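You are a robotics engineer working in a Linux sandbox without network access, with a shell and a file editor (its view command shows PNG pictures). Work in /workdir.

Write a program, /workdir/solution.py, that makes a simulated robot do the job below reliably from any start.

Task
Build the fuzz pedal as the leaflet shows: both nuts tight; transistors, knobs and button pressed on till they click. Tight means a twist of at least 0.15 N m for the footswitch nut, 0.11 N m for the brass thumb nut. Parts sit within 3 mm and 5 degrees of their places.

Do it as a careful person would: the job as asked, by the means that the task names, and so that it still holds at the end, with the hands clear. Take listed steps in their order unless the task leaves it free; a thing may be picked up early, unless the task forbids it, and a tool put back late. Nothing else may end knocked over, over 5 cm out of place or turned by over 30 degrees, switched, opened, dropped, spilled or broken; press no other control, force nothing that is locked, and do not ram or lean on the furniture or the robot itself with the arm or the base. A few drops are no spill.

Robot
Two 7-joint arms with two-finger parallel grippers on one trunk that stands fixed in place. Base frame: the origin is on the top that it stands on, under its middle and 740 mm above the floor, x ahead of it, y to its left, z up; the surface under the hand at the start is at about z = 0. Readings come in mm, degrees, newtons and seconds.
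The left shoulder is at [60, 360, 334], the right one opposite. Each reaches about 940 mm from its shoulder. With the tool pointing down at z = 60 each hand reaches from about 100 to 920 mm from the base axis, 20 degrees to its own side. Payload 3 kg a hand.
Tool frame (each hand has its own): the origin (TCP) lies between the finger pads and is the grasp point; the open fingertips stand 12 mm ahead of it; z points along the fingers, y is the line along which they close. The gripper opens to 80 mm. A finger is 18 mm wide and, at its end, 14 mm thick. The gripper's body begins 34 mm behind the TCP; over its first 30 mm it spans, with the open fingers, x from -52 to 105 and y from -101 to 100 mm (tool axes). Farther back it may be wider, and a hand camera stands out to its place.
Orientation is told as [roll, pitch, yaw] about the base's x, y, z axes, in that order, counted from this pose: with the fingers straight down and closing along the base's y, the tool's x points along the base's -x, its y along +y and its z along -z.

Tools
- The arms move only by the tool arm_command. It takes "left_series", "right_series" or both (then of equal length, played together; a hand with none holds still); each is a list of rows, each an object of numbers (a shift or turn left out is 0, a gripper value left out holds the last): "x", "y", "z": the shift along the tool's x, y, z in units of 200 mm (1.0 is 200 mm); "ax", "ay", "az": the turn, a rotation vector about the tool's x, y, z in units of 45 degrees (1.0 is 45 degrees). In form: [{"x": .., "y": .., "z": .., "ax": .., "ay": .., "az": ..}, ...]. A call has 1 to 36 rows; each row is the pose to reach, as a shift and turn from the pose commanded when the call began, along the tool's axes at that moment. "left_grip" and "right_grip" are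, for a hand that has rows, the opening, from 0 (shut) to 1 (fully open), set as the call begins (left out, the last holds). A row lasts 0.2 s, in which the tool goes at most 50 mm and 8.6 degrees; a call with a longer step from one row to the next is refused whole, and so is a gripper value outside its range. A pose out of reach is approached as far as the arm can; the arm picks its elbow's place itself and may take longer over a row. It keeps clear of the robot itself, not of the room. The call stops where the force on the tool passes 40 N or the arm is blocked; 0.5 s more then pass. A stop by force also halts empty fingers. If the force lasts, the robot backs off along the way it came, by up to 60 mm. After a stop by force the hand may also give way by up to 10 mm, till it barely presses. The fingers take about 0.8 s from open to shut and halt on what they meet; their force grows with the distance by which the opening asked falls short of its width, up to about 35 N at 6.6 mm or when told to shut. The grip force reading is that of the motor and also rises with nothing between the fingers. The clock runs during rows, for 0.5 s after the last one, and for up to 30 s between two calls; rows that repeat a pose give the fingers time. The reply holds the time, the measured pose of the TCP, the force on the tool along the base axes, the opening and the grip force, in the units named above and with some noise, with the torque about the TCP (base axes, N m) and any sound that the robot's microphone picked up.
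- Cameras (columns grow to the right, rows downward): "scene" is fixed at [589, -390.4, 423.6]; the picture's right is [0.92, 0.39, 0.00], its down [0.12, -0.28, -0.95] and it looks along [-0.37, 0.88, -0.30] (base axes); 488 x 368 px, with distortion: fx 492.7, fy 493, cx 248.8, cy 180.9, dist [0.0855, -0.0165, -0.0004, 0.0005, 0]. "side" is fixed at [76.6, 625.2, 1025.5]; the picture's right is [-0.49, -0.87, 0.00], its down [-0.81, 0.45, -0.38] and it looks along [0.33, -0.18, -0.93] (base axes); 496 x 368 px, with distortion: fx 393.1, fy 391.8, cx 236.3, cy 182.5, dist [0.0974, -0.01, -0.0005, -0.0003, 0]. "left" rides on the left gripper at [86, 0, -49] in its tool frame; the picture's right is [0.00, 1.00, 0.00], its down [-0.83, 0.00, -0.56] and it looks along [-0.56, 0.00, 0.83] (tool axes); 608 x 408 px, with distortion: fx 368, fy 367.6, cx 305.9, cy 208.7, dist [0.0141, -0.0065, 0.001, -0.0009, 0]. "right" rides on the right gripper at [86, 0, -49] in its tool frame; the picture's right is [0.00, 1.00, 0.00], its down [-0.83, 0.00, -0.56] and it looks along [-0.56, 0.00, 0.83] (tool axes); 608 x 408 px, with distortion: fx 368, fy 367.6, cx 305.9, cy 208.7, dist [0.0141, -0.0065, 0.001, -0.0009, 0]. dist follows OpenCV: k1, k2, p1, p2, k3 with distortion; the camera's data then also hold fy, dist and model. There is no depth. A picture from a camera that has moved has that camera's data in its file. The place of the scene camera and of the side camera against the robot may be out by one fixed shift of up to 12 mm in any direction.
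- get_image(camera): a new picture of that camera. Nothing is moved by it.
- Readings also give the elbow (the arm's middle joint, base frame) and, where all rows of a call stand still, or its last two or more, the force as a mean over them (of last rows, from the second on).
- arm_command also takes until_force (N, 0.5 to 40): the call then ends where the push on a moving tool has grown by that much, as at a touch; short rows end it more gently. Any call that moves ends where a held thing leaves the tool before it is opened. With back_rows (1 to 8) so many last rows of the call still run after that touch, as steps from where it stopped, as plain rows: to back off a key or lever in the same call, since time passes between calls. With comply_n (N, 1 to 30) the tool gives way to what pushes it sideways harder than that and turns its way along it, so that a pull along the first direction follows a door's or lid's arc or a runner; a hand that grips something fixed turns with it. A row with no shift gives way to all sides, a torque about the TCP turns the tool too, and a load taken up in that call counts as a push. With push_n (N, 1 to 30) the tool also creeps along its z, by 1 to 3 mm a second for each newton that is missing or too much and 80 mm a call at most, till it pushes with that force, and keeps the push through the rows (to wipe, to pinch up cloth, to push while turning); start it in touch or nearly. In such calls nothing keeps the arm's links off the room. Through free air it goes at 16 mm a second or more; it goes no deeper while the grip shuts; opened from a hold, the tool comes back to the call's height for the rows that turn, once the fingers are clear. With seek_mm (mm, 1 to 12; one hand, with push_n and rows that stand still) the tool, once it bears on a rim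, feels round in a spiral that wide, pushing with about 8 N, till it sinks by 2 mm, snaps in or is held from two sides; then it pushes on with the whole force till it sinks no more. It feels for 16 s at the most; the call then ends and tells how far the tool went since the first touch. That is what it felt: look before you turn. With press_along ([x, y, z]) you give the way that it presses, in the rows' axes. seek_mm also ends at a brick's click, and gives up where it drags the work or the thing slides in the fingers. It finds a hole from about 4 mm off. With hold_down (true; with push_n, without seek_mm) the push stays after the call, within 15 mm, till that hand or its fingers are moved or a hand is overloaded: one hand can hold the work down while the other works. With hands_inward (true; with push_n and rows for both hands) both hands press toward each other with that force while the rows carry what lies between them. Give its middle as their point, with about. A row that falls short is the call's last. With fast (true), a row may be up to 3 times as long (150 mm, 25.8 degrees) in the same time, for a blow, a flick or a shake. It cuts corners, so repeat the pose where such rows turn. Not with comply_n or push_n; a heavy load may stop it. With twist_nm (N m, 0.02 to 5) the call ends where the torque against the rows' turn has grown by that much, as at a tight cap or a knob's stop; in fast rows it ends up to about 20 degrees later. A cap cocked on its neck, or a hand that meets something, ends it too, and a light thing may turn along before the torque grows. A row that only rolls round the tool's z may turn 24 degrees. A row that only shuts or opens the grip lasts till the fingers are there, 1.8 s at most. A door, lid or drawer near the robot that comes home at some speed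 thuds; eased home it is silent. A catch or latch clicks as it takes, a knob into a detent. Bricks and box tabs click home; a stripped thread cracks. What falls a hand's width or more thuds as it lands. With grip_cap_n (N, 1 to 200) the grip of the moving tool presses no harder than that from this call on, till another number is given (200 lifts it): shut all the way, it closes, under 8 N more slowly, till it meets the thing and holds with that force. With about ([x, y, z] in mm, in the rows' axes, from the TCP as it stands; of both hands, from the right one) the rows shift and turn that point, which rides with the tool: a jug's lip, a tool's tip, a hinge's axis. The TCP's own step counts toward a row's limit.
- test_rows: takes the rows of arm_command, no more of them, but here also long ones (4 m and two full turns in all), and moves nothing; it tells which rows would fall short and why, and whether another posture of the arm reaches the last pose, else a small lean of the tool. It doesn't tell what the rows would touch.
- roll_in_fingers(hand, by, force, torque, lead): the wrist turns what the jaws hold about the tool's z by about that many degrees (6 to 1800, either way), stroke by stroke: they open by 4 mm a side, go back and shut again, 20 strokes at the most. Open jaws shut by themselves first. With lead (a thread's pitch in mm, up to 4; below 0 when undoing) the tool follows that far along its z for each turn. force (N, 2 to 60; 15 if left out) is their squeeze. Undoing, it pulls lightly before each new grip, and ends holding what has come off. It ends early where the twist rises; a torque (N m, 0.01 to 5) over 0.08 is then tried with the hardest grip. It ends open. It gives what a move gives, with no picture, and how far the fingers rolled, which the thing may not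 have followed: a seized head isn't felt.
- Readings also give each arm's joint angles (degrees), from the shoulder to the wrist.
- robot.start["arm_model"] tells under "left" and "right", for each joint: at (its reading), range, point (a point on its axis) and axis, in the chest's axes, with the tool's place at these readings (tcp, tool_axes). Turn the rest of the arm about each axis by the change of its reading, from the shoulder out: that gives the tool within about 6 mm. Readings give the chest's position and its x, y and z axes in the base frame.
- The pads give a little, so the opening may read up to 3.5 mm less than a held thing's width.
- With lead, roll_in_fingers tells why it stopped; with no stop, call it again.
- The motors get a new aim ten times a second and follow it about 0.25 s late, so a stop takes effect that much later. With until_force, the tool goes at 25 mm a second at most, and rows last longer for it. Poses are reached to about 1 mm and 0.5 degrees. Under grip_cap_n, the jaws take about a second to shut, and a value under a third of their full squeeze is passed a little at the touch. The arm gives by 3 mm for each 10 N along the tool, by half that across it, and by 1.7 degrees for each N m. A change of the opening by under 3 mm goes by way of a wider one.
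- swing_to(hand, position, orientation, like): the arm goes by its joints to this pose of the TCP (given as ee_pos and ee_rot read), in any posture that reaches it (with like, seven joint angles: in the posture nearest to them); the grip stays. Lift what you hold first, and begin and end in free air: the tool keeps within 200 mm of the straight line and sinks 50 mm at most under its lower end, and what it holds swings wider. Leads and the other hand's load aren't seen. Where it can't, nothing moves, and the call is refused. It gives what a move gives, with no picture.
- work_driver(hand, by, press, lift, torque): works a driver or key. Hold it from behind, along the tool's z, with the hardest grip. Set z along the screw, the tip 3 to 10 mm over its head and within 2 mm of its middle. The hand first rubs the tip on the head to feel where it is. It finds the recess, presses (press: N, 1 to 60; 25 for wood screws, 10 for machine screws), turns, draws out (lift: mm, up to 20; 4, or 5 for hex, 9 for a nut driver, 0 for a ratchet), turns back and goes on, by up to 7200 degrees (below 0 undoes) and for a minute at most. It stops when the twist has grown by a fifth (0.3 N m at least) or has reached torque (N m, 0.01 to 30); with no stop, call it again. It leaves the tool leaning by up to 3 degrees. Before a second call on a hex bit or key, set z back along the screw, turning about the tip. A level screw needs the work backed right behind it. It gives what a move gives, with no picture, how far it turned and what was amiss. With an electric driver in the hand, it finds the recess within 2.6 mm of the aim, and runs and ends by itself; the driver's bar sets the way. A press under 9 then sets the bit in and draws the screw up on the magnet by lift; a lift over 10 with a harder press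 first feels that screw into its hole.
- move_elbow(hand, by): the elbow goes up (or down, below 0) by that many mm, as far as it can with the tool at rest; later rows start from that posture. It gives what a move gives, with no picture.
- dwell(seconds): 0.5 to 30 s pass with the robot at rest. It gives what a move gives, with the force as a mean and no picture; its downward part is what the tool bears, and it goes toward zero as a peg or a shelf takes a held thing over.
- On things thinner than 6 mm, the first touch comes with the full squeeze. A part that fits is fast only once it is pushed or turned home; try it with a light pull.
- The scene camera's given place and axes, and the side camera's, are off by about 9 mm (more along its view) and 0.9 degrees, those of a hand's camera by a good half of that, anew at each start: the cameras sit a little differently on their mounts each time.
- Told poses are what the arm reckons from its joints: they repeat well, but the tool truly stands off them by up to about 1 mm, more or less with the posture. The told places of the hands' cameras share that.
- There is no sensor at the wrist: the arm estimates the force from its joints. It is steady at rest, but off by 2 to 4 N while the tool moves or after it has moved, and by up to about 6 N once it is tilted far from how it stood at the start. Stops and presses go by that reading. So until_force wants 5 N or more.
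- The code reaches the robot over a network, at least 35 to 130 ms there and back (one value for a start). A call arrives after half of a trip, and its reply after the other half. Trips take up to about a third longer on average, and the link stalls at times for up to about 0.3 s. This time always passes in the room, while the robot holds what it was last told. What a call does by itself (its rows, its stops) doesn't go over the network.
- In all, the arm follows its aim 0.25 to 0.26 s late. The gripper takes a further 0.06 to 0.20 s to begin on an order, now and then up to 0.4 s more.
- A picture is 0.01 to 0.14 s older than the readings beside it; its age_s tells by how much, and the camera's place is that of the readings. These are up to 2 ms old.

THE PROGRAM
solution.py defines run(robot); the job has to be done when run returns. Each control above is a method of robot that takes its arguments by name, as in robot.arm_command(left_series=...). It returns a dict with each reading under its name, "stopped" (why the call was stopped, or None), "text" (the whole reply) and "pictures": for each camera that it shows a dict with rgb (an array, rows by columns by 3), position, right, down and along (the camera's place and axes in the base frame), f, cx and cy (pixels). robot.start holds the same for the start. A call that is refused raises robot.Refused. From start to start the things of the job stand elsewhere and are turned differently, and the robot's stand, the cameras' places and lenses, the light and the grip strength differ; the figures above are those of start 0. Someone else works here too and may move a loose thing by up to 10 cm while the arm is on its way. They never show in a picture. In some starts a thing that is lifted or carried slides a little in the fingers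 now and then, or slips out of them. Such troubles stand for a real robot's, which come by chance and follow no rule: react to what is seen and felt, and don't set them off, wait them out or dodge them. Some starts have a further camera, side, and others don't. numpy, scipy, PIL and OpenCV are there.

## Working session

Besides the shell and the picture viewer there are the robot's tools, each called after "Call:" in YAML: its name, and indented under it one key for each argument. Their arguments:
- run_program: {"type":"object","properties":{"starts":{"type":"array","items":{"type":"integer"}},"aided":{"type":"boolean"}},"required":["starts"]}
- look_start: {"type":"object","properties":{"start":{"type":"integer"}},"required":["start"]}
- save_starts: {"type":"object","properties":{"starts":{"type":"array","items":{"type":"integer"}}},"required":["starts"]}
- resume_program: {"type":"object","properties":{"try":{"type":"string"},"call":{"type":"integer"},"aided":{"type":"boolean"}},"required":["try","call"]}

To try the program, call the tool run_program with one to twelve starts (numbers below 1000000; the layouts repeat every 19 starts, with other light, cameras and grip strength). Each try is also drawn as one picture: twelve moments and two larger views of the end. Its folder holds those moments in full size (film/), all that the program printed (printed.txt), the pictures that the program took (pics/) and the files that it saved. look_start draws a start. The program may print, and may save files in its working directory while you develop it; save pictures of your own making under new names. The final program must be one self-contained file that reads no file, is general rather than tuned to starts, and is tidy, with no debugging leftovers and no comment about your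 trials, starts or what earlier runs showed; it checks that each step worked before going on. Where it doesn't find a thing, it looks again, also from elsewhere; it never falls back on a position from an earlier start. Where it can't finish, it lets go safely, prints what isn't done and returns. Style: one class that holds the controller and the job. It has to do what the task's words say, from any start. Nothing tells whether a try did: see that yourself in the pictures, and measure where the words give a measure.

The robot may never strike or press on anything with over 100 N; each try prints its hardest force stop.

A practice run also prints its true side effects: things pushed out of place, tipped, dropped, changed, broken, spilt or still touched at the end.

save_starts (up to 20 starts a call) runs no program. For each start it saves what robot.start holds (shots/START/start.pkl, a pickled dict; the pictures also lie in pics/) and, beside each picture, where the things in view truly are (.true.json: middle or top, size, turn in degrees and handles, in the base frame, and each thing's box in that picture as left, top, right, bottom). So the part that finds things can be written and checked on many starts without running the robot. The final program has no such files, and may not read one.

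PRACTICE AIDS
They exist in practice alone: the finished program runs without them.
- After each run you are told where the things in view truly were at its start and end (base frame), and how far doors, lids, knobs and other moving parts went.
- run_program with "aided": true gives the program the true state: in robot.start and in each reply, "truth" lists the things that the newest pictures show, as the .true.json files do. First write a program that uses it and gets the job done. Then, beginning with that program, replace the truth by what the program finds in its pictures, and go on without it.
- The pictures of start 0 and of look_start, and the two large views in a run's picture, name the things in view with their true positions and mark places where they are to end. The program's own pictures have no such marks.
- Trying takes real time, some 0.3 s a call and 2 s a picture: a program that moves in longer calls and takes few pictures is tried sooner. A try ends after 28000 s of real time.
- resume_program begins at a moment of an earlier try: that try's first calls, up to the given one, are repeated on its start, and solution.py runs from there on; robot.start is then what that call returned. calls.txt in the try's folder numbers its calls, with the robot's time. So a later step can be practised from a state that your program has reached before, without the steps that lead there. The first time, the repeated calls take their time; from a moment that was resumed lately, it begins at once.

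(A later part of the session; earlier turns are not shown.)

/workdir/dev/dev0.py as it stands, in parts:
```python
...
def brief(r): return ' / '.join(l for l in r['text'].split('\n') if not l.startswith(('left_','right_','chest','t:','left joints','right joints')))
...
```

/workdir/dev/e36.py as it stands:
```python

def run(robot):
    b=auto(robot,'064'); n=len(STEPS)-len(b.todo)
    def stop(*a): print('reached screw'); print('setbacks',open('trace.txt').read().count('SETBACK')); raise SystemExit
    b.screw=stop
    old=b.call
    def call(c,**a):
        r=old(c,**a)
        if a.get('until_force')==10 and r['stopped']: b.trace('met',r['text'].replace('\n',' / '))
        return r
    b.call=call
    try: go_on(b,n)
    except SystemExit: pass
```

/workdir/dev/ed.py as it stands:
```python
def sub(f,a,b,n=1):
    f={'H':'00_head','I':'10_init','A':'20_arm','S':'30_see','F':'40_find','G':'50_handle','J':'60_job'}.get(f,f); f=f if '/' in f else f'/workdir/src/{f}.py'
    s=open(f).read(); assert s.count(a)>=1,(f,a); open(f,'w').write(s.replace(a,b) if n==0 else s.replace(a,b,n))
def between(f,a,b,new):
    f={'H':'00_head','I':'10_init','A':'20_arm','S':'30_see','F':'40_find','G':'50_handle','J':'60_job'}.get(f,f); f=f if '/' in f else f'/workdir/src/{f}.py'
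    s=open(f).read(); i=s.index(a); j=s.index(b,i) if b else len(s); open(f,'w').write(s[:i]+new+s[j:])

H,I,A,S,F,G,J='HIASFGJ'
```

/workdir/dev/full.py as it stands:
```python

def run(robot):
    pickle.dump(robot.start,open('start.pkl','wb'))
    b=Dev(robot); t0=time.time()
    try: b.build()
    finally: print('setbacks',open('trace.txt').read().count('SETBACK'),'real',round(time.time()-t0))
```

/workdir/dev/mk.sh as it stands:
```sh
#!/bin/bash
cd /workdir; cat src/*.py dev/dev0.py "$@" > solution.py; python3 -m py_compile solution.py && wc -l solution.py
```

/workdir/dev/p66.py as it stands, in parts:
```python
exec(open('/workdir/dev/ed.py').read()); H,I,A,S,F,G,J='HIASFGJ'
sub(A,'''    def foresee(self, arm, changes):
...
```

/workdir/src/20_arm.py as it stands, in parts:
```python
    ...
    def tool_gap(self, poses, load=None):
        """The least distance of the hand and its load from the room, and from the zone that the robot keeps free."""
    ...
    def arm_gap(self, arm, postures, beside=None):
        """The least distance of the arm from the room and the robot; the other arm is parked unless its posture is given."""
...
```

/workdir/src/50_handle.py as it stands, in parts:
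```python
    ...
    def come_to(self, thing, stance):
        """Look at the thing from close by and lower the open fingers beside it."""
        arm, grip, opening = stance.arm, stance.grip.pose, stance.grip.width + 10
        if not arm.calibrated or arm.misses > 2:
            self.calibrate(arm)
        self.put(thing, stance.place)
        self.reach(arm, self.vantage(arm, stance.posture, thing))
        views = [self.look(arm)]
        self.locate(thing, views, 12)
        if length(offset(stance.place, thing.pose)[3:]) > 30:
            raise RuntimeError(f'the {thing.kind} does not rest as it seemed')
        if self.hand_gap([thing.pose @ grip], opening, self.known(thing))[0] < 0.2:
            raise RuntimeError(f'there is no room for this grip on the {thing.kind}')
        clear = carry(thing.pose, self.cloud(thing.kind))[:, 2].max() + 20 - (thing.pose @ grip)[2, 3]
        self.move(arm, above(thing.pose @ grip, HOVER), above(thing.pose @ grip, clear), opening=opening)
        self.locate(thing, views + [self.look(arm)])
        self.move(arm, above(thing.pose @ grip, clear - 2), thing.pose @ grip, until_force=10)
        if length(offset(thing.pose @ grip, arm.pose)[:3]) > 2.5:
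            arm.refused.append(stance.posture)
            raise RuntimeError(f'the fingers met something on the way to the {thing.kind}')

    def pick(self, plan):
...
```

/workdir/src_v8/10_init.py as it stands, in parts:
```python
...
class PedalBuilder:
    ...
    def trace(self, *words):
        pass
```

Call:
resume_program:
  try: "064_start189"
  call: 489
  aided: true

```text
start 189: the program ran to its end; ended at 809 s after 29 calls; force stops 0; side effects: fz ring is still touched; picture: runs/070_start189/film.png
truly, at the start (base frame, mm): pedal base middle [461.0, 733.0, 29.0], turned -90.0 degrees; pedal battery middle [350.0, 322.0, 9.0], turned -87.0 degrees; fuzz circuit board middle [180.0, 375.0, 18.0], turned 10.0 degrees; spacer middle [406.0, 445.0, 9.0], turned 84.0 degrees; spacer middle [268.0, 323.0, 9.0], turned 164.0 degrees; footswitch middle [445.0, 285.0, 25.0], turned 99.0 degrees; pedal cover middle [140.0, 627.0, 22.0], turned -78.0 degrees; pedal knob middle [410.0, 367.0, 8.0], turned 91.0 degrees; pedal knob middle [442.0, 459.0, 8.0], turned 161.0 degrees; footswitch nut middle [282.0, 364.0, 5.0], turned -138.0 degrees; brass thumb nut middle [360.0, 420.0, 6.0], turned 140.0 degrees; footswitch button middle [388.0, 490.0, 6.0], turned 145.0 degrees; guitar leaflet middle [620.0, -150.0, 133.0], turned -90.0 degrees; pedal leaflet middle [620.0, 470.0, 133.0], turned -90.0 degrees; guitar bridge middle [416.0, -390.0, 8.0], turned -86.0 degrees; tailpiece middle [421.0, -455.0, 7.0], turned -93.0 degrees
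truly, at the end (base frame, mm): pedal base middle [380.0, 640.0, 29.0], turned -30.0 degrees; pedal battery middle [396.0, 665.0, 15.0], turned -30.0 degrees; fuzz circuit board middle [395.0, 663.0, 44.0], turned -30.0 degrees; spacer middle [415.0, 700.0, 37.0], turned 133.0 degrees; footswitch middle [349.0, 586.0, 43.0], turned 150.0 degrees; pedal cover middle [381.0, 640.0, 28.0], turned -31.0 degrees; pedal knob middle [410.0, 367.0, 8.0], turned 91.0 degrees; pedal knob middle [442.0, 459.0, 8.0], turned 161.0 degrees; footswitch nut middle [350.0, 587.0, 75.0], turned -122.0 degrees; brass thumb nut middle [416.0, 700.0, 54.0], turned -128.0 degrees; footswitch button middle [388.0, 490.0, 6.0], turned 145.0 degrees; pedal leaflet middle [620.0, 470.0, 133.0], turned -90.0 degrees; control knob middle [366.0, 165.0, 8.0], turned -90.0 degrees; control knob middle [301.0, 165.0, 8.0], turned -90.0 degrees; switch tip middle [436.0, 165.0, 9.0], turned -90.0 degrees; control knob middle [236.0, 165.0, 8.0], turned -90.0 degrees
064_start189 state_489.pkl 2.5
reached screw
setbacks 0
```

Call:
resume_program:
  try: "064_start173"
  call: 320
  aided: true

```text
start 173: the program ran to its end; ended at 587 s after 70 calls; force stops 0; side effects: fz nut is still touched; picture: runs/071_start173/film.png
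truly, at the start (base frame, mm): pedal base middle [313.0, 183.0, 29.0], turned -86.0 degrees; pedal battery middle [437.0, 264.0, 9.0], turned 89.0 degrees; fuzz circuit board middle [319.0, 404.0, 18.0], turned -67.0 degrees; spacer middle [266.0, 48.0, 9.0], turned -40.0 degrees; spacer middle [477.0, 160.0, 9.0], turned -134.0 degrees; footswitch middle [331.0, 304.0, 25.0], turned 2.0 degrees; pedal cover middle [459.0, 393.0, 22.0], turned 177.0 degrees; transistor middle [209.0, 416.0, 8.0], turned 64.0 degrees; pedal knob middle [135.0, 436.0, 8.0], turned -178.0 degrees; transistor middle [496.0, 196.0, 8.0], turned 79.0 degrees; pedal knob middle [183.0, 267.0, 8.0], turned -23.0 degrees; footswitch nut middle [444.0, 526.0, 5.0], turned 117.0 degrees; brass thumb nut middle [303.0, 545.0, 6.0], turned 101.0 degrees; footswitch button middle [349.0, 531.0, 6.0], turned 172.0 degrees; pedal leaflet middle [620.0, 270.0, 133.0], turned -90.0 degrees; switch tip middle [436.0, -35.0, 9.0], turned -90.0 degrees
truly, at the end (base frame, mm): pedal base middle [313.0, 184.0, 29.0], turned -86.0 degrees; pedal battery middle [343.0, 186.0, 15.0], turned -86.0 degrees; fuzz circuit board middle [341.0, 186.0, 44.0], turned -86.0 degrees; spacer middle [299.0, 183.0, 37.0], turned -96.0 degrees; spacer middle [382.0, 188.0, 37.0], turned -130.0 degrees; footswitch middle [251.0, 178.0, 43.0], turned 5.0 degrees; pedal cover middle [313.0, 183.0, 28.0], turned -86.0 degrees; transistor middle [324.0, 171.0, 36.0], turned -6.0 degrees; pedal knob middle [366.0, 367.0, 8.0], turned 107.0 degrees; transistor middle [322.0, 198.0, 36.0], turned 69.0 degrees; pedal knob middle [276.0, 366.0, 8.0], turned -53.0 degrees; footswitch nut middle [444.0, 526.0, 5.0], turned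 117.0 degrees; brass thumb nut middle [383.0, 188.0, 65.0], turned -14.0 degrees; footswitch button middle [349.0, 531.0, 6.0], turned 172.0 degrees; control knob middle [366.0, -35.0, 8.0], turned -90.0 degrees; switch tip middle [436.0, -35.0, 9.0], turned -90.0 degrees
064_start173 state_320.pkl 1.8
reached screw
setbacks 3
```

```bash
cd /workdir; for d in runs/069* runs/070* runs/071*; do echo == $d; cut -c1-900 $d/trace.txt | tr -s ' ' | grep -v "true in\|locate\|down\|grip\|in hand"| head -20; done
```

```text
== runs/069_start174
[0s #0 p-1] ==== STEP cover
[0s #0 p-1] pick cover right 6.50 [ 0. 0. 34.19 -177.78 0. 28.16]
[373s #15 p2] pick cover right 5.41 [ 34. 0. 32. 180. -0. 0.]
[388s #30 p7] over [ 0.39 0.11 -65.34 -0.1 0.2 0.08]
[398s #35 p8] confirm cover 0.85 225 [ 0.22 -0.17 -0.81 -0. 0. 0.11]
[398s #35 p8] true seat cover [-0.2 0.6] foot 6.00 want 6.12 tilt 0
[398s #35 p8] saved 35
== runs/070_start189
[0s #0 p-1] ==== STEP footswitch nut
[0s #0 p-1] pick footswitch nut left 6.06 [ 0. 0. 17.48 -0. -140. -0. ]
[790s #15 p2] pick footswitch nut left 6.58 [ 0. 0. 14.5 0. 180. 0. ]
[809s #29 p7] over [ 0.34 0.13 -22.6 -0. 0.1 -0.08]
== runs/071_start173
[0s #0 p-1] ==== STEP thumb nut
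[0s #0 p-1] pick knob right 6.42 [ 0. 0. 17.19 0. 162. 0. ]
[508s #15 p2] pick knob left 28.43 [ 4. 0. 18.71 -0. -125. -0. ]
[518s #19 p2] swing ended elsewhere left [ -59. 66. 79. -142. -44. 76. -1.] [ -59. 62. 78. -142. -42. 78. -3.]
[519s #20 p2] swing ended elsewhere left [ -57. 68. 74. -141. -48. 78. -1.] [ -56. 63. 73. -141. -45. 81. -4.]
[522s #24 p4] SETBACK the fingers met something on the way to the knob
[524s #26 p4] pick knob left 28.08 [ 4. 0. 18.71 -0. -125. -0. ]
[530s #31 p6] SETBACK the fingers met something on the way to the knob
[532s #33 p6] pick knob left 29.70 [ 4. 0. 18.71 -0. -125. -0. ]
[539s #39 p8] SETBACK the fingers met something on the way to the knob
[541s #41 p8] pick knob left 31.04 [ 7. 0. 22.22 -0. -122. -0. ]
[566s #56 p11] pick thumb nut left 10.11 [ 0. 0. 14.5 0. 180. 0. ]
[587s #70 p16] over [ 0.2 0.2 -10.72 -0.1 0.1 -0.26]
```

```bash
cd /workdir; python - <<'E'
s=open('dev/e36.py').read()
s=s.replace("if a.get('until_force')==10 and r['stopped']: b.trace('met',r['text'].replace('\\n',' / '))","if a.get('until_force')==10: b.trace('met',brief(r),r['left_ee_pos'],b.arms[0].aim[:3,3],np.degrees(b.arms[0].q).round(),r['left_force'],b.arm_gap(b.arms[0],b.arms[0].q),b.tool_gap(b.arms[0].pose[None]))")
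open('dev/e36.py','w').write(s)
E
bash dev/mk.sh dev/e36.py
```

```text
2164 solution.py
```

Call:
resume_program:
  try: "064_start173"
  call: 320
  aided: true

```text
start 173: the program ran to its end; ended at 586 s after 70 calls; force stops 0; side effects: fz nut is still touched; picture: runs/072_start173/film.png
truly, at the start (base frame, mm): pedal base middle [313.0, 183.0, 29.0], turned -86.0 degrees; pedal battery middle [437.0, 264.0, 9.0], turned 89.0 degrees; fuzz circuit board middle [319.0, 404.0, 18.0], turned -67.0 degrees; spacer middle [266.0, 48.0, 9.0], turned -40.0 degrees; spacer middle [477.0, 160.0, 9.0], turned -134.0 degrees; footswitch middle [331.0, 304.0, 25.0], turned 2.0 degrees; pedal cover middle [459.0, 393.0, 22.0], turned 177.0 degrees; transistor middle [209.0, 416.0, 8.0], turned 64.0 degrees; pedal knob middle [135.0, 436.0, 8.0], turned -178.0 degrees; transistor middle [496.0, 196.0, 8.0], turned 79.0 degrees; pedal knob middle [183.0, 267.0, 8.0], turned -23.0 degrees; footswitch nut middle [444.0, 526.0, 5.0], turned 117.0 degrees; brass thumb nut middle [303.0, 545.0, 6.0], turned 101.0 degrees; footswitch button middle [349.0, 531.0, 6.0], turned 172.0 degrees; pedal leaflet middle [620.0, 270.0, 133.0], turned -90.0 degrees; switch tip middle [436.0, -35.0, 9.0], turned -90.0 degrees
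truly, at the end (base frame, mm): pedal base middle [313.0, 184.0, 29.0], turned -86.0 degrees; fuzz circuit board middle [341.0, 186.0, 44.0], turned -86.0 degrees; footswitch middle [251.0, 178.0, 43.0], turned 5.0 degrees; pedal cover middle [313.0, 183.0, 28.0], turned -86.0 degrees; pedal knob middle [365.0, 368.0, 8.0], turned 107.0 degrees; pedal knob middle [276.0, 367.0, 8.0], turned -55.0 degrees; footswitch nut middle [444.0, 526.0, 5.0], turned 117.0 degrees; brass thumb nut middle [383.0, 189.0, 65.0], turned -45.0 degrees; footswitch button middle [349.0, 531.0, 6.0], turned 172.0 degrees; control knob middle [366.0, -35.0, 8.0], turned -90.0 degrees; switch tip middle [436.0, -35.0, 9.0], turned -90.0 degrees; pedal leaflet middle [620.0, 270.0, 133.0], turned -90.0 degrees; control knob middle [301.0, -35.0, 8.0], turned -90.0 degrees; control knob middle [236.0, -35.0, 8.0], turned -90.0 degrees; black pickup middle [396.0, -105.0, 16.0], turned -94.0 degrees; cream pickup middle [266.0, -105.0, 16.0], turned -85.0 degrees
064_start173 state_320.pkl 1.4
reached screw
setbacks 3
```

```bash
cd /workdir; for d in runs/072*; do echo == $d; cut -c1-900 $d/trace.txt | tr -s ' ' | grep  "met\|gripped"| head -20; done
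```

```text
== runs/072_start173
[494s #6 p1] met [461.6, 358.8, 650.2] [461.6 358.8 650.2] [ -0. -30. -0. -105. 0. 90. -45.] [2.1, 2.1, -0.3] [134.55] [175.9]
[496s #7 p1] gripped [-0.26 0.12 -0.14 0.02 -0. 0.05] 15.90 [1.4 1.6 1.2]
[521s #24 p4] met left hand out of reach, approached as far as the arm can: row 2 (row 2: the arm would meet the robot's body; short by 5.0 mm and 0.0 degrees) [141.5, 440.0, 21.3] [158.01 449.9 34.58] [ -57. 64. 57. -160. -60. 98. 7.] [-0.9, 1.4, -4.3] [9.03] [8.79]
[521s #24 p4] SETBACK the fingers met something on the way to the knob
[529s #31 p6] met left hand out of reach, approached as far as the arm can: row 2 (row 2: the arm would meet the robot's body; short by 5.0 mm and 0.0 degrees) [141.3, 440.5, 20.6] [157.66 450.02 34.33] [ -42. 46. 52. -162. -46. 114. -4.] [-0.4, 1.5, -4.7] [8.96] [9.35]
[529s #31 p6] SETBACK the fingers met something on the way to the knob
[537s #38 p8] met left hand out of reach, approached as far as the arm can: row 2 (row 2: the arm would meet the robot's body; short by 5.0 mm and 0.0 degrees) [141.4, 440.1, 21.3] [157.5 449.74 34.26] [ -22. 31. 42. -164. -28. 125. -18.] [-2.1, -0.3, -4.2] [9.11] [9.2]
[537s #38 p8] SETBACK the fingers met something on the way to the knob
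[550s #46 p10] met [142.0, 436.7, 22.0] [160.25 442.72 34.27] [ 54. 24. -20. -163. 28. 124. -57.] [-0.7, -1.0, -3.5] [11.11] [11.4]
[552s #47 p10] gripped [ 0.04 0.03 0.13 -0.21 0.2 0.07] 15.60 [-0.5 -0.4 -2.8]
[575s #61 p13] met [303.3, 545.7, 14.5] [303.42 545.04 30.01] [ 6. 20. 14. -160. -77. 175. -54.] [1.5, 1.8, -1.0] [44.05] [43.79]
[576s #62 p13] gripped [-0.28 -0.04 0.15 -0.2 -0.1 0.1 ] 15.00 [ 1.7 1.9 -0.7]
```

```bash
cd /workdir; python - <<'E'
exec(open('/workdir/dev/ed.py').read())
sub(G,'''            arm.refused.append(stance.posture)
''','''            arm.refused.append(stance.posture)
            stance.grip.cost += 2
''')
E
cat dev/screw.sh; for d in runs/064_*; do echo "$(basename $d): $(grep 'tightened\|play' $d/trace.txt | sed 's/\[[^]]*\]//g' | tr -s ' ' | tr '\n' ';')"; done
```

```text
cd /workdir; for d in runs/$1*; do echo "== $d"; sed -n '/STEP thumb/,/STEP knob/p' $d/trace.txt | grep -E "stroke|STEP|thread|play|tightened|along|SETBACK" | sed -E 's/^\[[^]]*\] //' | tr -s ' ' | awk '/^stroke/{printf "%d%s ", $3,($4=="True"?"!":""); next}/along/{printf "(%s/%s) ",$4+0,$5+0; next}{printf "| %s ", $0}' | sed 's/| ====/\n/g' | cut -c1-${2:-1200}; echo; done
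064_start164:  play 5.10 ; play 0.90 ; tightened 57 -2 2 0; play 0.00 ; play 4.70 ; play 1.00 ; tightened 58 -1 0 1; play 0.10 ;
064_start166:  play 5.10 ; play 1.10 ; tightened 60 -1 -1 0; play 0.00 ; play 4.80 ; play 3.50 ; play 0.70 ; tightened 51 0 0 3; play -0.00 ;
064_start169: 
064_start172:  play 5.40 ; play 0.80 ; tightened 25 -2 7 3; play 0.10 ; play 5.00 ; play 0.40 ; tightened 23 -1 0 3; play 0.10 ;
064_start173:  play 5.20 ; play 0.70 ; tightened 22 0 0 3; play 0.00 ; play 4.90 ; play 0.90 ; tightened 24 1 -1 3; play 0.20 ;
064_start174: 
064_start175:  play 5.20 ; play 0.90 ; tightened 18 1 3 3; play 0.20 ; play 4.80 ; play 0.90 ; tightened 28 0 -1 3; play -0.10 ;
064_start176:  play 5.40 ; play 0.60 ; tightened 43 0 0 3; play 0.00 ; play 4.90 ; play 0.70 ; tightened 25 1 -2 3; play -0.00 ;
064_start178:  play 5.20 ; play 0.80 ; tightened 55 -2 -1 0; play 0.10 ; play 5.10 ; play 0.40 ; tightened 48 0 -1 1; play -0.20 ;
064_start179:  play 5.50 ; play 0.40 ; tightened 48 3 0 0; play -0.00 ; play 4.90 ; play 0.80 ; tightened 55 0 0 1; play 0.00 ;
064_start187:  play 5.10 ; play 0.50 ; tightened 50 1 -1 0; play 0.10 ; play 4.90 ; play 0.70 ; tightened 53 1 0 0; play -0.10 ;
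064_start189:  play 5.40 ; play 0.40 ; tightened 22 2 0 3; play 0.00 ; play 5.00 ; play 0.60 ; tightened 25 0 -2 3; play -0.10 ;
```

```bash
cd /workdir; for s in 164 178 187 172; do bash dev/screw.sh 064_start$s 3000 | sed 's/[0-9]* (\(-*[0-9]*\)\/\(-*[0-9]*\))/\2,/g; s/! *(\(-*[0-9]*\)\/\(-*[0-9]*\))/!\2,/g' | cut -c1-900; done
```

```text
== runs/064_start164

 STEP thumb nut | SETBACK the fingers met something on the way to the button 140 110 | play 5.10 [11.2 -4.9] 280 280 281 280 280 181 | play 0.90 [ 8.3 -3.6]-129, -148, -167, 173, 153, 133, 114, 93, 75, 55, 34, 14, -6, -26, -46, -65, -85, -105, -119, -122, -125, -128, -128, -129, -129, -129, -130, -130, -130, -131, -131, -131, -132, -132, -132, -132, -133, -133, -133, -133, -133, -134, -134, -134, -135, -135, -135, -136, -136, -136, -136, -136, -137, -137, -137, -137, -138, -138, -138, | tightened 57 -2 2 0 | play 0.00 [ 7.3 -3.7] 
 STEP footswitch nut 140 110 | play 4.70 [ 9.27 -4.43] 270 270 270 270 270 88 | play 1.00 [ 6.4 -3.6]153, 133, 115, 95, 76, 56, 36, 17, -3, -22, -42, -61, -80, -100, -119, -139, -158, -176, 164, 146, 128, 108, 93, 73, 53, 38, 35, 31, 27, 21, 19, 19, 18, 18, 18, 5!18, 17, 17, 17, 16, 16, 16, 15, 15, 15, 14, 14, 14, 13, 13, 13, 12, 12, 12, 12, 11, 11, 11, 11, 10, | tightened 58 -1 0 1 | play 0.10 [ 5.6 -3.5] 
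 STEP knob 

== runs/064_start178

 STEP thumb nut 89 130 30 | play 5.20 [11.56 -4.64] 130 130 130 130 130 130 130 130 130 130 130 130 53 | play 0.80 [ 8.3 -3.5]139, 119, 99, 80, 60, 39, 19, -2, -22, -42, -61, -82, -100, -119, -139, -157, -169, -172, -175, -177, -178, -178, -178, -178, -179, -179, -179, -179, -180, 180, 180, 180, 179, 179, 179, 179, 178, 178, 178, 178, 178, 177, 177, 177, 176, 176, 176, 176, 176, 175, 175, 175, 175, 175, 175, 175, 174, | tightened 55 -2 -1 0 | play 0.10 [ 7.3 -3.8] 
 STEP footswitch nut 140 110 | play 5.10 [ 9.4 -4.7] 279 280 280 280 280 182 | play 0.40 [ 6.2 -3.2]147, 126, 108, 88, 70, 50, 30, 10, -10, -30, -49, -69, -87, -106, -125, -144, -164, 179, 162, 147, 146, 146, 146, 146, 145, 145, 145, 144, 144, 144, 143, 143, 18!143, 143, 143, 142, 142, 142, 142, 141, 141, 141, 141, 141, 140, 140, 140, 140, 140, 139, | tightened 48 0 -1 1 | play -0.20 [ 5.3 -3.5] 
 STEP knob 

== runs/064_start187

 STEP thumb nut 140 110 | play 5.10 [12.53 -3.57] 280 280 280 280 280 182 | play 0.50 [ 8.1 -3.4]-161, 179, 159, 138, 118, 100, 79, 61, 40, 20, 1, -20, -39, -59, -79, -99, -119, -137, -144, -147, -149, -155, -155, -156, -156, -156, -157, -157, -157, -158, -158, -158, -159, -159, -159, -160, -160, -160, -160, -161, -161, -161, -162, -162, -162, -163, -163, -163, -163, -163, -164, -164, | tightened 50 1 -1 0 | play 0.10 [ 7.2 -3.9] 
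 STEP footswitch nut 60 130 60 | play 4.90 [ 8.96 -4.94] 130 130 130 130 131 130 130 130 130 130 130 77 | play 0.70 [ 6.3 -3.4]-12, -31, -51, -71, -90, -108, -128, -148, -167, 173, 153, 133, 113, 94, 74, 54, 35, 17, -2, -22, -42, -61, -73, -77, -80, -80, -81, -81, -81, -82, -82, -82, -83, -83, -83, -83, -84, -84, -84, -84, -85, -85, -85, -85, -86, -86, -87, -87, -87, -87, -87, -88, -88, -88, -88, | tightened 53 1 0 0 | play -0.10 [ 5.4 -3.5] 
 STEP knob 

== runs/064_start172

 STEP thumb nut 139 110 | play 5.40 [10.66 -5.74] 280 280! 280 261! 280 280 28 | play 0.80 [ 8.2 -3.6]163, 145, 124, 105, 85, 64, 44, 24, 4, -16, -36, -55, 19!-70, -72, -73, -74, -74, -75, -75, -76, -76, 11!-77, -77, -78, -78, -79, 15!-79, | tightened 25 -2 7 3 | play 0.10 [ 7.6 -3.5] 
 STEP footswitch nut | SETBACK the footswitch nut is not where it was 59 139 50 | play 5.00 [ 9.33 -4.67] 140 140 136! 140 140 140 140 140 140 140 140 | play 0.40 [ 6.2 -3.2]-177, 164, 145, 126, 105, 85, 66, 46, 27, 8, -12, -32, -51, -72, -91, -111, -130, -149, -170, 171, 151, 138, 17!136, 10!136, 8!136, | tightened 23 -1 0 3 | play 0.10 [ 5.3 -3.8] 
 STEP knob 
```

```bash
cd /workdir; cp -r src src_v9; cat dev/all5.sh; (timeout 560 bash dev/all5.sh 2>&1 | cut -c1-200 | tail -45)
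```

```text
cd /workdir; export OMP_NUM_THREADS=1 OPENBLAS_NUM_THREADS=1; echo ${@:-$(seq 0 18)} | xargs -n1 -P2 sh -c 'timeout 280 python3 dev/t5.py $0 > /tmp/m_$0.txt 2>&1'; for s in ${@:-$(seq 0 18)}; do cat /tmp/m_$s.txt; done | python3 -c "
import sys,re
s=sys.stdin.read(); s=re.sub(r'\s*\n\s+',' | ',s); s=re.sub(r' +',' ',s).replace('[ ','[').replace('. ',' ').replace('.]',']'); s=re.sub(r' lean (\d+) at \[(\S+) \S+ \S+\]',r' L\1',s); s=re.sub(r'\] -?\d+ ',']',s); print(s.replace('| |','|').replace('shift ','').replace('right ','R').replace('left ','L').replace('footswitch','fs').replace('transistor','tr'))"
/workdir/dev/t5.py:21: RuntimeWarning: invalid value encountered in arccos | self.out.append(f'\n {t.kind} {t.pose[:2,3].round()} {heading(t.pose):.0f} -> {s[0].place[:2,3].round()} {heading(s[0].plac
0 | base [224 680]-> [170 688]Lc6 lean nan at [-14 0 42] | l5 | board [267 398]-> [290 598]Lc9 L40 | l5 l5 | tr [296 226]-> [365 628]Lc6 L20 | l5 l4 l3 | fs [213 314]-> [305 553]Lc11 L40 | l7 (tilt18 
1 r5 r2 r3 r3 r3 | spacer [97 52]-> [380 103]Rc7 L34 | r1 | fs [495 -82]-> [200 103]Rc3 L0 | r2 r6 r3/280 (tilt29 z218) | fs nut [494 486]-> [260 88]Lc7 L18 | r4/140 r5 | knob [204 282]-> [335 73]Rc10
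2 | knob [183 267]-> [350 23]Rc7 L34 | battery [438 264]-> [200 98]Rc5 L0 | r2 | board [319 403]-> [425 68]Rc5 L20 | r3 | tr [209 416]-> [380 98]Rc7 L34 | r3 | tr [496 196]-> [275 263]Rc5 L18 | r3 r2 
3 | button [195 306]-> [365 -2]Rc9 L34 | battery [435 274]-> [320 118]Rc3 L0 | r3 r4 r3 | tr [473 194]-> [335 298]Rc4 L18 | r3 r2 r2 r5 | cover [378 411]-> [320 358]Rc6 L18 | r6 r3/280 r2/280 | knob [
4 r7 r5 r3 r3 r2 | spacer [195 294]-> [395 163]Rc6 L34 | r2 r2 r8 | thumb nut [251 396]-> [395 163]Rc4 L18 | r2/280 (tilt1 z221) r3/280 r2 r2 r2 (18s)
5 r4 r3 r2 l5 l2 l3 l2 r7 r5/280 | fs nut [199 395]-> [350 43]Rc7 L34 | r3/120 r2 l9 r3 (17s)
6 l4 l2 r4 | tr [499 -97]-> [410 43]Rc5 L18 | r3 r2 r2 r2 r6 r3/230 | fs nut [98 219]-> [320 73]Rc7 L34 | r3/280 l4 (tilt5 z223) l3 r3 (20s)
7 r5 r2 r3 r3 r2 r4 r2 r6 r3/130 | fs nut [89 228]-> [335 58]Rc10 L34 | r3/280 r2 | knob [175 314]-> [410 73]Rc14 L34 | r2 l6 (20s)
8 (tilt50 z132) | knob [116 245]-> [245 -17]Rc18 L34 | fs nut [141 195]-> [320 -32]Rc3 L0 | r3 r3 r2 r3 r2 r2 r6 r7 r3/280 r3/280 r2 r3 l9 (29s)
9 | base [362 454]-> [365 43]Rc9 L34 | r3 | board [310 127]-> [275 163]Rc3 L0 | r2 r2 r7 r2 r2 l4 r7 r2/280 | fs nut [217 359]-> [395 -62]Rc5 L18 | r2/280 r2 | knob [69 172]-> [425 -17]Rc4 L18 | r2 r2
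10 | base [188 167]-> [185 163]Rc3 L0 | r3 r4 r3 r5 r2 r2 r2 r6 | thumb nut [404 458]-> [335 148]Lc5 L0 | r4/280 r5/140 r2 | knob [494 389]-> [290 88]Lc6 L18 | r3 | button [412 377]-> [215 13]Rc3 L18 
11 r5 r2 r3 | tr [41 68]-> [320 103]Rc7 L34 | r3 r6 | spacer [164 294]-> [305 88]Rc23 L34 | r2 r4 r5 (tilt9 z224) | thumb nut [442 469]-> [305 88]Lc5 L0 | r4/280 (tilt41 z195) | fs nut [318 487]-> [38
12 r4 r4 r3 r3 r2 r2 r2 r6 | thumb nut [300 414]-> [395 118]Rc3 L18 | r2/280 (tilt29 z186) | fs nut [370 487]-> [275 103]Lc8 L18 | r4/280 r2 r3 | button [168 347]-> [260 103]Lc34 L55 | r3 (23s)
13 (tilt37 z263) | battery [168 268]-> [245 -2]Rc20 L18 | r3 r2 r3 r3 r3 r3 r2 r6 r3/260 r3/260 r2 l5 (tilt16 z102) | button [328 401]-> [305 268]Rc5 L18 | r2 (24s)
14 | button [496 230]-> [365 -32]Rc6 L18 | r3 | board [174 58]-> [275 28]Rc2 L0 | r3 r3 r3 r2 | spacer [142 212]-> [410 88]Rc3 L18 | r2 r3 r5 (tilt11 z226) | thumb nut [567 449]-> [410 88]Lc12 L0 | l3
15 r5 | board [185 264]-> [365 103]Rc5 L0 | r5 r3 r5 r2 r2 r3 r6 r2/280 r2/280 r2 | knob [233 418]-> [380 268]Rc5 L18 | r2 | button [384 455]-> [230 103]Lc7 L40 | r3 (30s)
16 | base [122 129]-> [170 118]Rc5 L0 | r3 r3 r3 r4 r2 r3 | fs [166 5]-> [245 163]Rc3 L0 | r3 | knob [428 351]-> [260 163]Rc3 L18 | thumb nut [421 408]-> [350 103]Lc4 L0 | RAKE cover Lc12 [30 40 46 -1
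17 | base [289 242]-> [275 188]Rc4 L0 | cover [291 356]-> [335 368]Rc3 L0 | tr [157 294]-> [215 23]Rc22 L55 | (tilt23 z102) | battery [111 216]-> [365 113]Rc9 L18 | r2 (tilt22 z172) | board [148 551]-
18 | base [461 733]-> [350 718]Lc4 L0 | battery [350 322]-> [350 583]Lc4 L20 | l4 | board [180 375]-> [365 613]Lc20 L55 | l4 | tr [187 265]-> [365 643]Lc11 L40 | l4 | tr [264 483]-> [365 643]Lc6 L40 |
```

```bash
cd /workdir; grep -il "fail\|error\|SETBACK\|reach" /tmp/m_*.txt; for s in $(seq 0 18); do tail -c 60 /tmp/m_$s.txt | tr -s ' \n' ' ' | cut -c1-60; echo; done | tr '\n' '|'; echo; cat dev/t14.py | head -30; (timeout 500 python dev/t14.py 20 21 38 41 42 43 44 45 46 47 48 49 50 2>&1 | cut -c1-200 | tail -30)
```

```text
/tmp/m_14.txt
 [320. 688.] 1 left c6 lean 40 at [ 0. 0. 17.] l5 (47s) || 73.] 105 right c10 lean 0 at [ 0. 0. 15.] r2 r2 (18s) || [245. 83.] 64 left c5 lean 0 at [ 0. 0. 14.] r3 (26s) || 118.] 122 right c5 lean 18 at [ 0. 0. 17.] r2 r2 (23s) || [ 0. 0. 17.] r2/280 (tilt1 z221) r3/280 r2 r2 r2 (18s) || right c7 lean 34 at [ 0. 0. 17.] r3/120 r2 l9 r3 (17s) ||n 34 at [ 0. 0. 17.] r3/280 l4 (tilt5 z223) l3 r3 (20s) || 73.] 120 right c14 lean 34 at [ 0. 0. 18.] r2 l6 (20s) ||4.] r3 r3 r2 r3 r2 r2 r6 r7 r3/280 r3/280 r2 r3 l9 (29s) || -17.] 128 right c4 lean 18 at [ 0. 0. 17.] r2 r2 (50s) ||5. 13.] -130 right c3 lean 18 at [ 0. 0. 17.] r3 (39s) ||20. 283.] -98 right c5 lean 18 at [ 0. 0. 17.] r2 (25s) ||60. 103.] -69 left c34 lean 55 at [ 7. 0. 19.] r3 (23s) ||5. 268.] -107 right c5 lean 18 at [ 0. 0. 17.] r2 (24s) || 88.] -97 left c15 lean 40 at [ 0. 0. 18.] l3 r3 (29s) ||230. 103.] -91 left c7 lean 40 at [ 0. 0. 17.] r3 (30s) ||lean 20 at [ 0. 0. 34.] r7 r2/280 r3/130 r2 r2 r3 (35s) ||128.] 129 right c7 lean 34 at [ 0. 0. 18.] r2 l17 (63s) || 0. 17.] l5/280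 l2 (tilt6 z223) l4 (tilt7 z232) l3 (55s) ||
exec(open('/workdir/dev/off.py').read())
ALL=[k for k,*_ in SEATS]+['base']+['guitar knob']*3+['guitar switch tip']
for s in map(int,sys.argv[1:]):
    b,views=survey_data(s); views=views[2:]; spots=b.table_spots(); t0=time.time()
    b.things=[SimpleNamespace(kind=k,pose=None,seat=None,near=None) for k in ALL]
    b.detect(b.things,views,spots); out=[]
    for k in b.things:
        if k.pose is not None: k.score=max(c.score for c in b.candidates if c.kind==k.kind and length(c.pose[:3,3]-k.pose[:3,3])<.01)
    for t in b.true:
        near=[k for k in b.things if k.pose is not None and length(k.pose[:2,3]-t.pose[:2,3])<10]
        riv=max([(k.score,k.kind) for k in b.candidates if k.kind!=t.kind and length(k.pose[:2,3]-t.pose[:2,3])<10],default=(0,''))
        if not near or near[0].kind!=t.kind: out.append(f'!!MISS {t.kind} {t.pose[:2,3]} {[(k.kind,k.score) for k in near]}'); continue
        k=near[0]; o=offset(t.pose,k.pose); m=360/len(SYMMETRY.get(k.kind,[0]*9999)); a=(o[5]+m/2)%m-m/2
        out.append(f"{t.kind[:2]+t.kind[-1]} {k.score*100:.0f}"+(f'!({riv[1]} {riv[0]*100:.0f})' if riv[0]>k.score-.15 else '')+(f'!{o[:2]} {a:.0f}' if length(o[:2])>3 or abs(a)>4 else ''))
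    F=sorted([k for k in b.candidates if all(length(k.pose[:2,3]-t.pose[:2,3])>=10 for t in b.true) and not b.overlaps(k)],key=lambda k:-k.score)
    print('start',s,f'{time.time()-t0:.0f}s',*out,'\n    false',[(k.kind,k.pose[:2,3].round().tolist(),round(float(k.score),2)) for k in F[:2]],flush=True)
start 20 11s bae 66 bay 67 bod 64 spr 68 spr 80 foh 44 cor 81 trr 86 knb 77 trr 89 knb 73 fot 61 tht 85 bun 72 gub 53 gub 52 gub 53 gup 65 
    false [('button', [583.0, 443.0], 0.39), ('button', [592.0, 451.0], 0.26)]
start 21 12s bae 45 bay 75 bod 60 spr 84 spr 83 foh 49 cor 79 trr 74 knb 65 trr 87 knb 58 fot 69 tht 87 bun 76 gub 55 gub 63 gub 52 gup 52 
    false [('guitar switch tip', [61.0, -12.0], 0.25), ('footswitch nut', [193.0, 58.0], 0.24)]
start 38 13s bae 75 bay 81 bod 69 spr 84 spr 86 foh 55 cor 84 trr 90 knb 80 trr 81 knb 85 fot 80 tht 66 bun 68 gup 64 gub 67 gub 58 gub 58 
    false [('button', [479.0, 368.0], 0.4), ('footswitch nut', [480.0, 368.0], 0.26)]
start 41 14s bae 64 bay 66 bod 68 spr 80 spr 79 foh 62 cor 77 trr 87 knb 73 trr 87 knb 80 fot 73 tht 80 bun 72 gub 73 gub 72 gup 63 gub 68 
    false [('thumb nut', [409.0, 423.0], 0.31), ('transistor', [461.0, 188.0], 0.26)]
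start 42 17s bae 71 bay 83 bod 73 spr 80 spr 83 foh 58 cor 79 trr 89 knb 73 trr 91 knb 80 fot 74 tht 75 bun 71 gub 67 gub 69 gub 67 gup 65 
    false [('button', [486.0, 460.0], 0.3), ('button', [561.0, 456.0], 0.23)]
start 43 21s bae 65 bay 91 bod 67 spr 82 spr 85 foh 59 cor 71 trr 92 knb 65 trr 88 knb 76 fot 72 tht 87 bun 71 gub 65 gub 66 gub 69 gup 63 
    false [('transistor', [247.0, 177.0], 0.25), ('button', [136.0, -6.0], 0.24)]
start 44 15s bae 67 bay 82 bod 61 spr 76 spr 76 foh 58 cor 75 trr 82 knb 75 trr 77 knb 63 fot 65 tht 83 bun 66 gub 71 gub 68 gub 61 gup 51 
    false [('button', [412.0, 320.0], 0.38), ('button', [583.0, 441.0], 0.31)]
start 45 17s bae 70 bay 85 bod 70 spr 80 spr 87 foh 61 cor 80 trr 79 knb 69 trr 90 knb 79 fot 73 tht 84 bun 76 gub 71 gub 70 gub 66 gup 50 
    false [('button', [442.0, 315.0], 0.35), ('button', [284.0, 326.0], 0.25)]
start 46 16s bae 70 bay 86 bod 67 spr 86 spr 88 foh 59 cor 75 trr 87 knb 68 trr 90 knb 85 fot 73 tht 67 bun 75 gub 71 gub 73 gub 68 
    false [('button', [255.0, 324.0], 0.27), ('button', [413.0, 314.0], 0.17)]
start 47 12s bae 64 bay 84 bod 69 spr 82 spr 77 foh 54 cor 65 trr 85 knb 66 trr 89 knb 72 fot 69 tht 75 bun 80 gub 62 gub 66 gub 67 
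    false [('button', [306.0, 345.0], 0.26), ('button', [540.0, 483.0], 0.24)]
start 48 13s bae 59 bay 83 bod 57 spr 72 spr 77 foh 51 cor 81 trr 88 knb 57 trr 68 knb 61 fot 70 tht 79 bun 71 gub 58 gub 65 gup 58 
    false [('transistor', [421.0, 151.0], 0.19), ('footswitch nut', [65.0, 11.0], 0.18)]
start 49 14s bae 63 bay 85 bod 66 spr 81 spr 82 foh 59 cor 78 trr 77 knb 68 trr 78 knb 71 fot 72 tht 80 bun 72 gub 68 gub 67 gub 66 
    false [('button', [67.0, 2.0], 0.19), ('knob', [53.0, 60.0], 0.17)]
start 50 10s bae 51 bay 77 bod 63 spr 85 spr 82 foh 59 cor 86 trr 85 knb 75 trr 90 knb 84 fot 72 tht 86 bun 70 gub 71 gub 71 gup 61 
    false [('button', [584.0, 441.0], 0.37), ('guitar switch tip', [532.0, 378.0], 0.29)]
```

```bash
cd /workdir; tr -s ' \n' ' ' < /tmp/m_14.txt | cut -c1-1500; bash dev/mk.sh dev/full.py
```

```text
14 shift button [496. 230.] 9 -> [365. -32.] -30 right c6 lean 18 at [ 0. 0. 17.] r3 shift board [174. 58.] -59 -> [275. 28.] -22 right c2 lean 0 at [10. 14. 32.] r3 r3 r3 r2 shift spacer [142. 212.] 129 -> [410. 88.] 128 right c3 lean 18 at [ 0. 0. 19.] r2 r3 r5 (tilt11 z226) shift thumb nut [567. 449.] -36 -> [410. 88.] 113 left c12 lean 0 at [ 0. 0. 14.] l3/260 l7/280 NOWAY SETBACK the arm found no way (tilt16 z278) l5 shift knob [194. 446.] -22 -> [395. 88.] -97 left c15 lean 40 at [ 0. 0. 18.] l3 r3 (29s) 
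2158 solution.py
```

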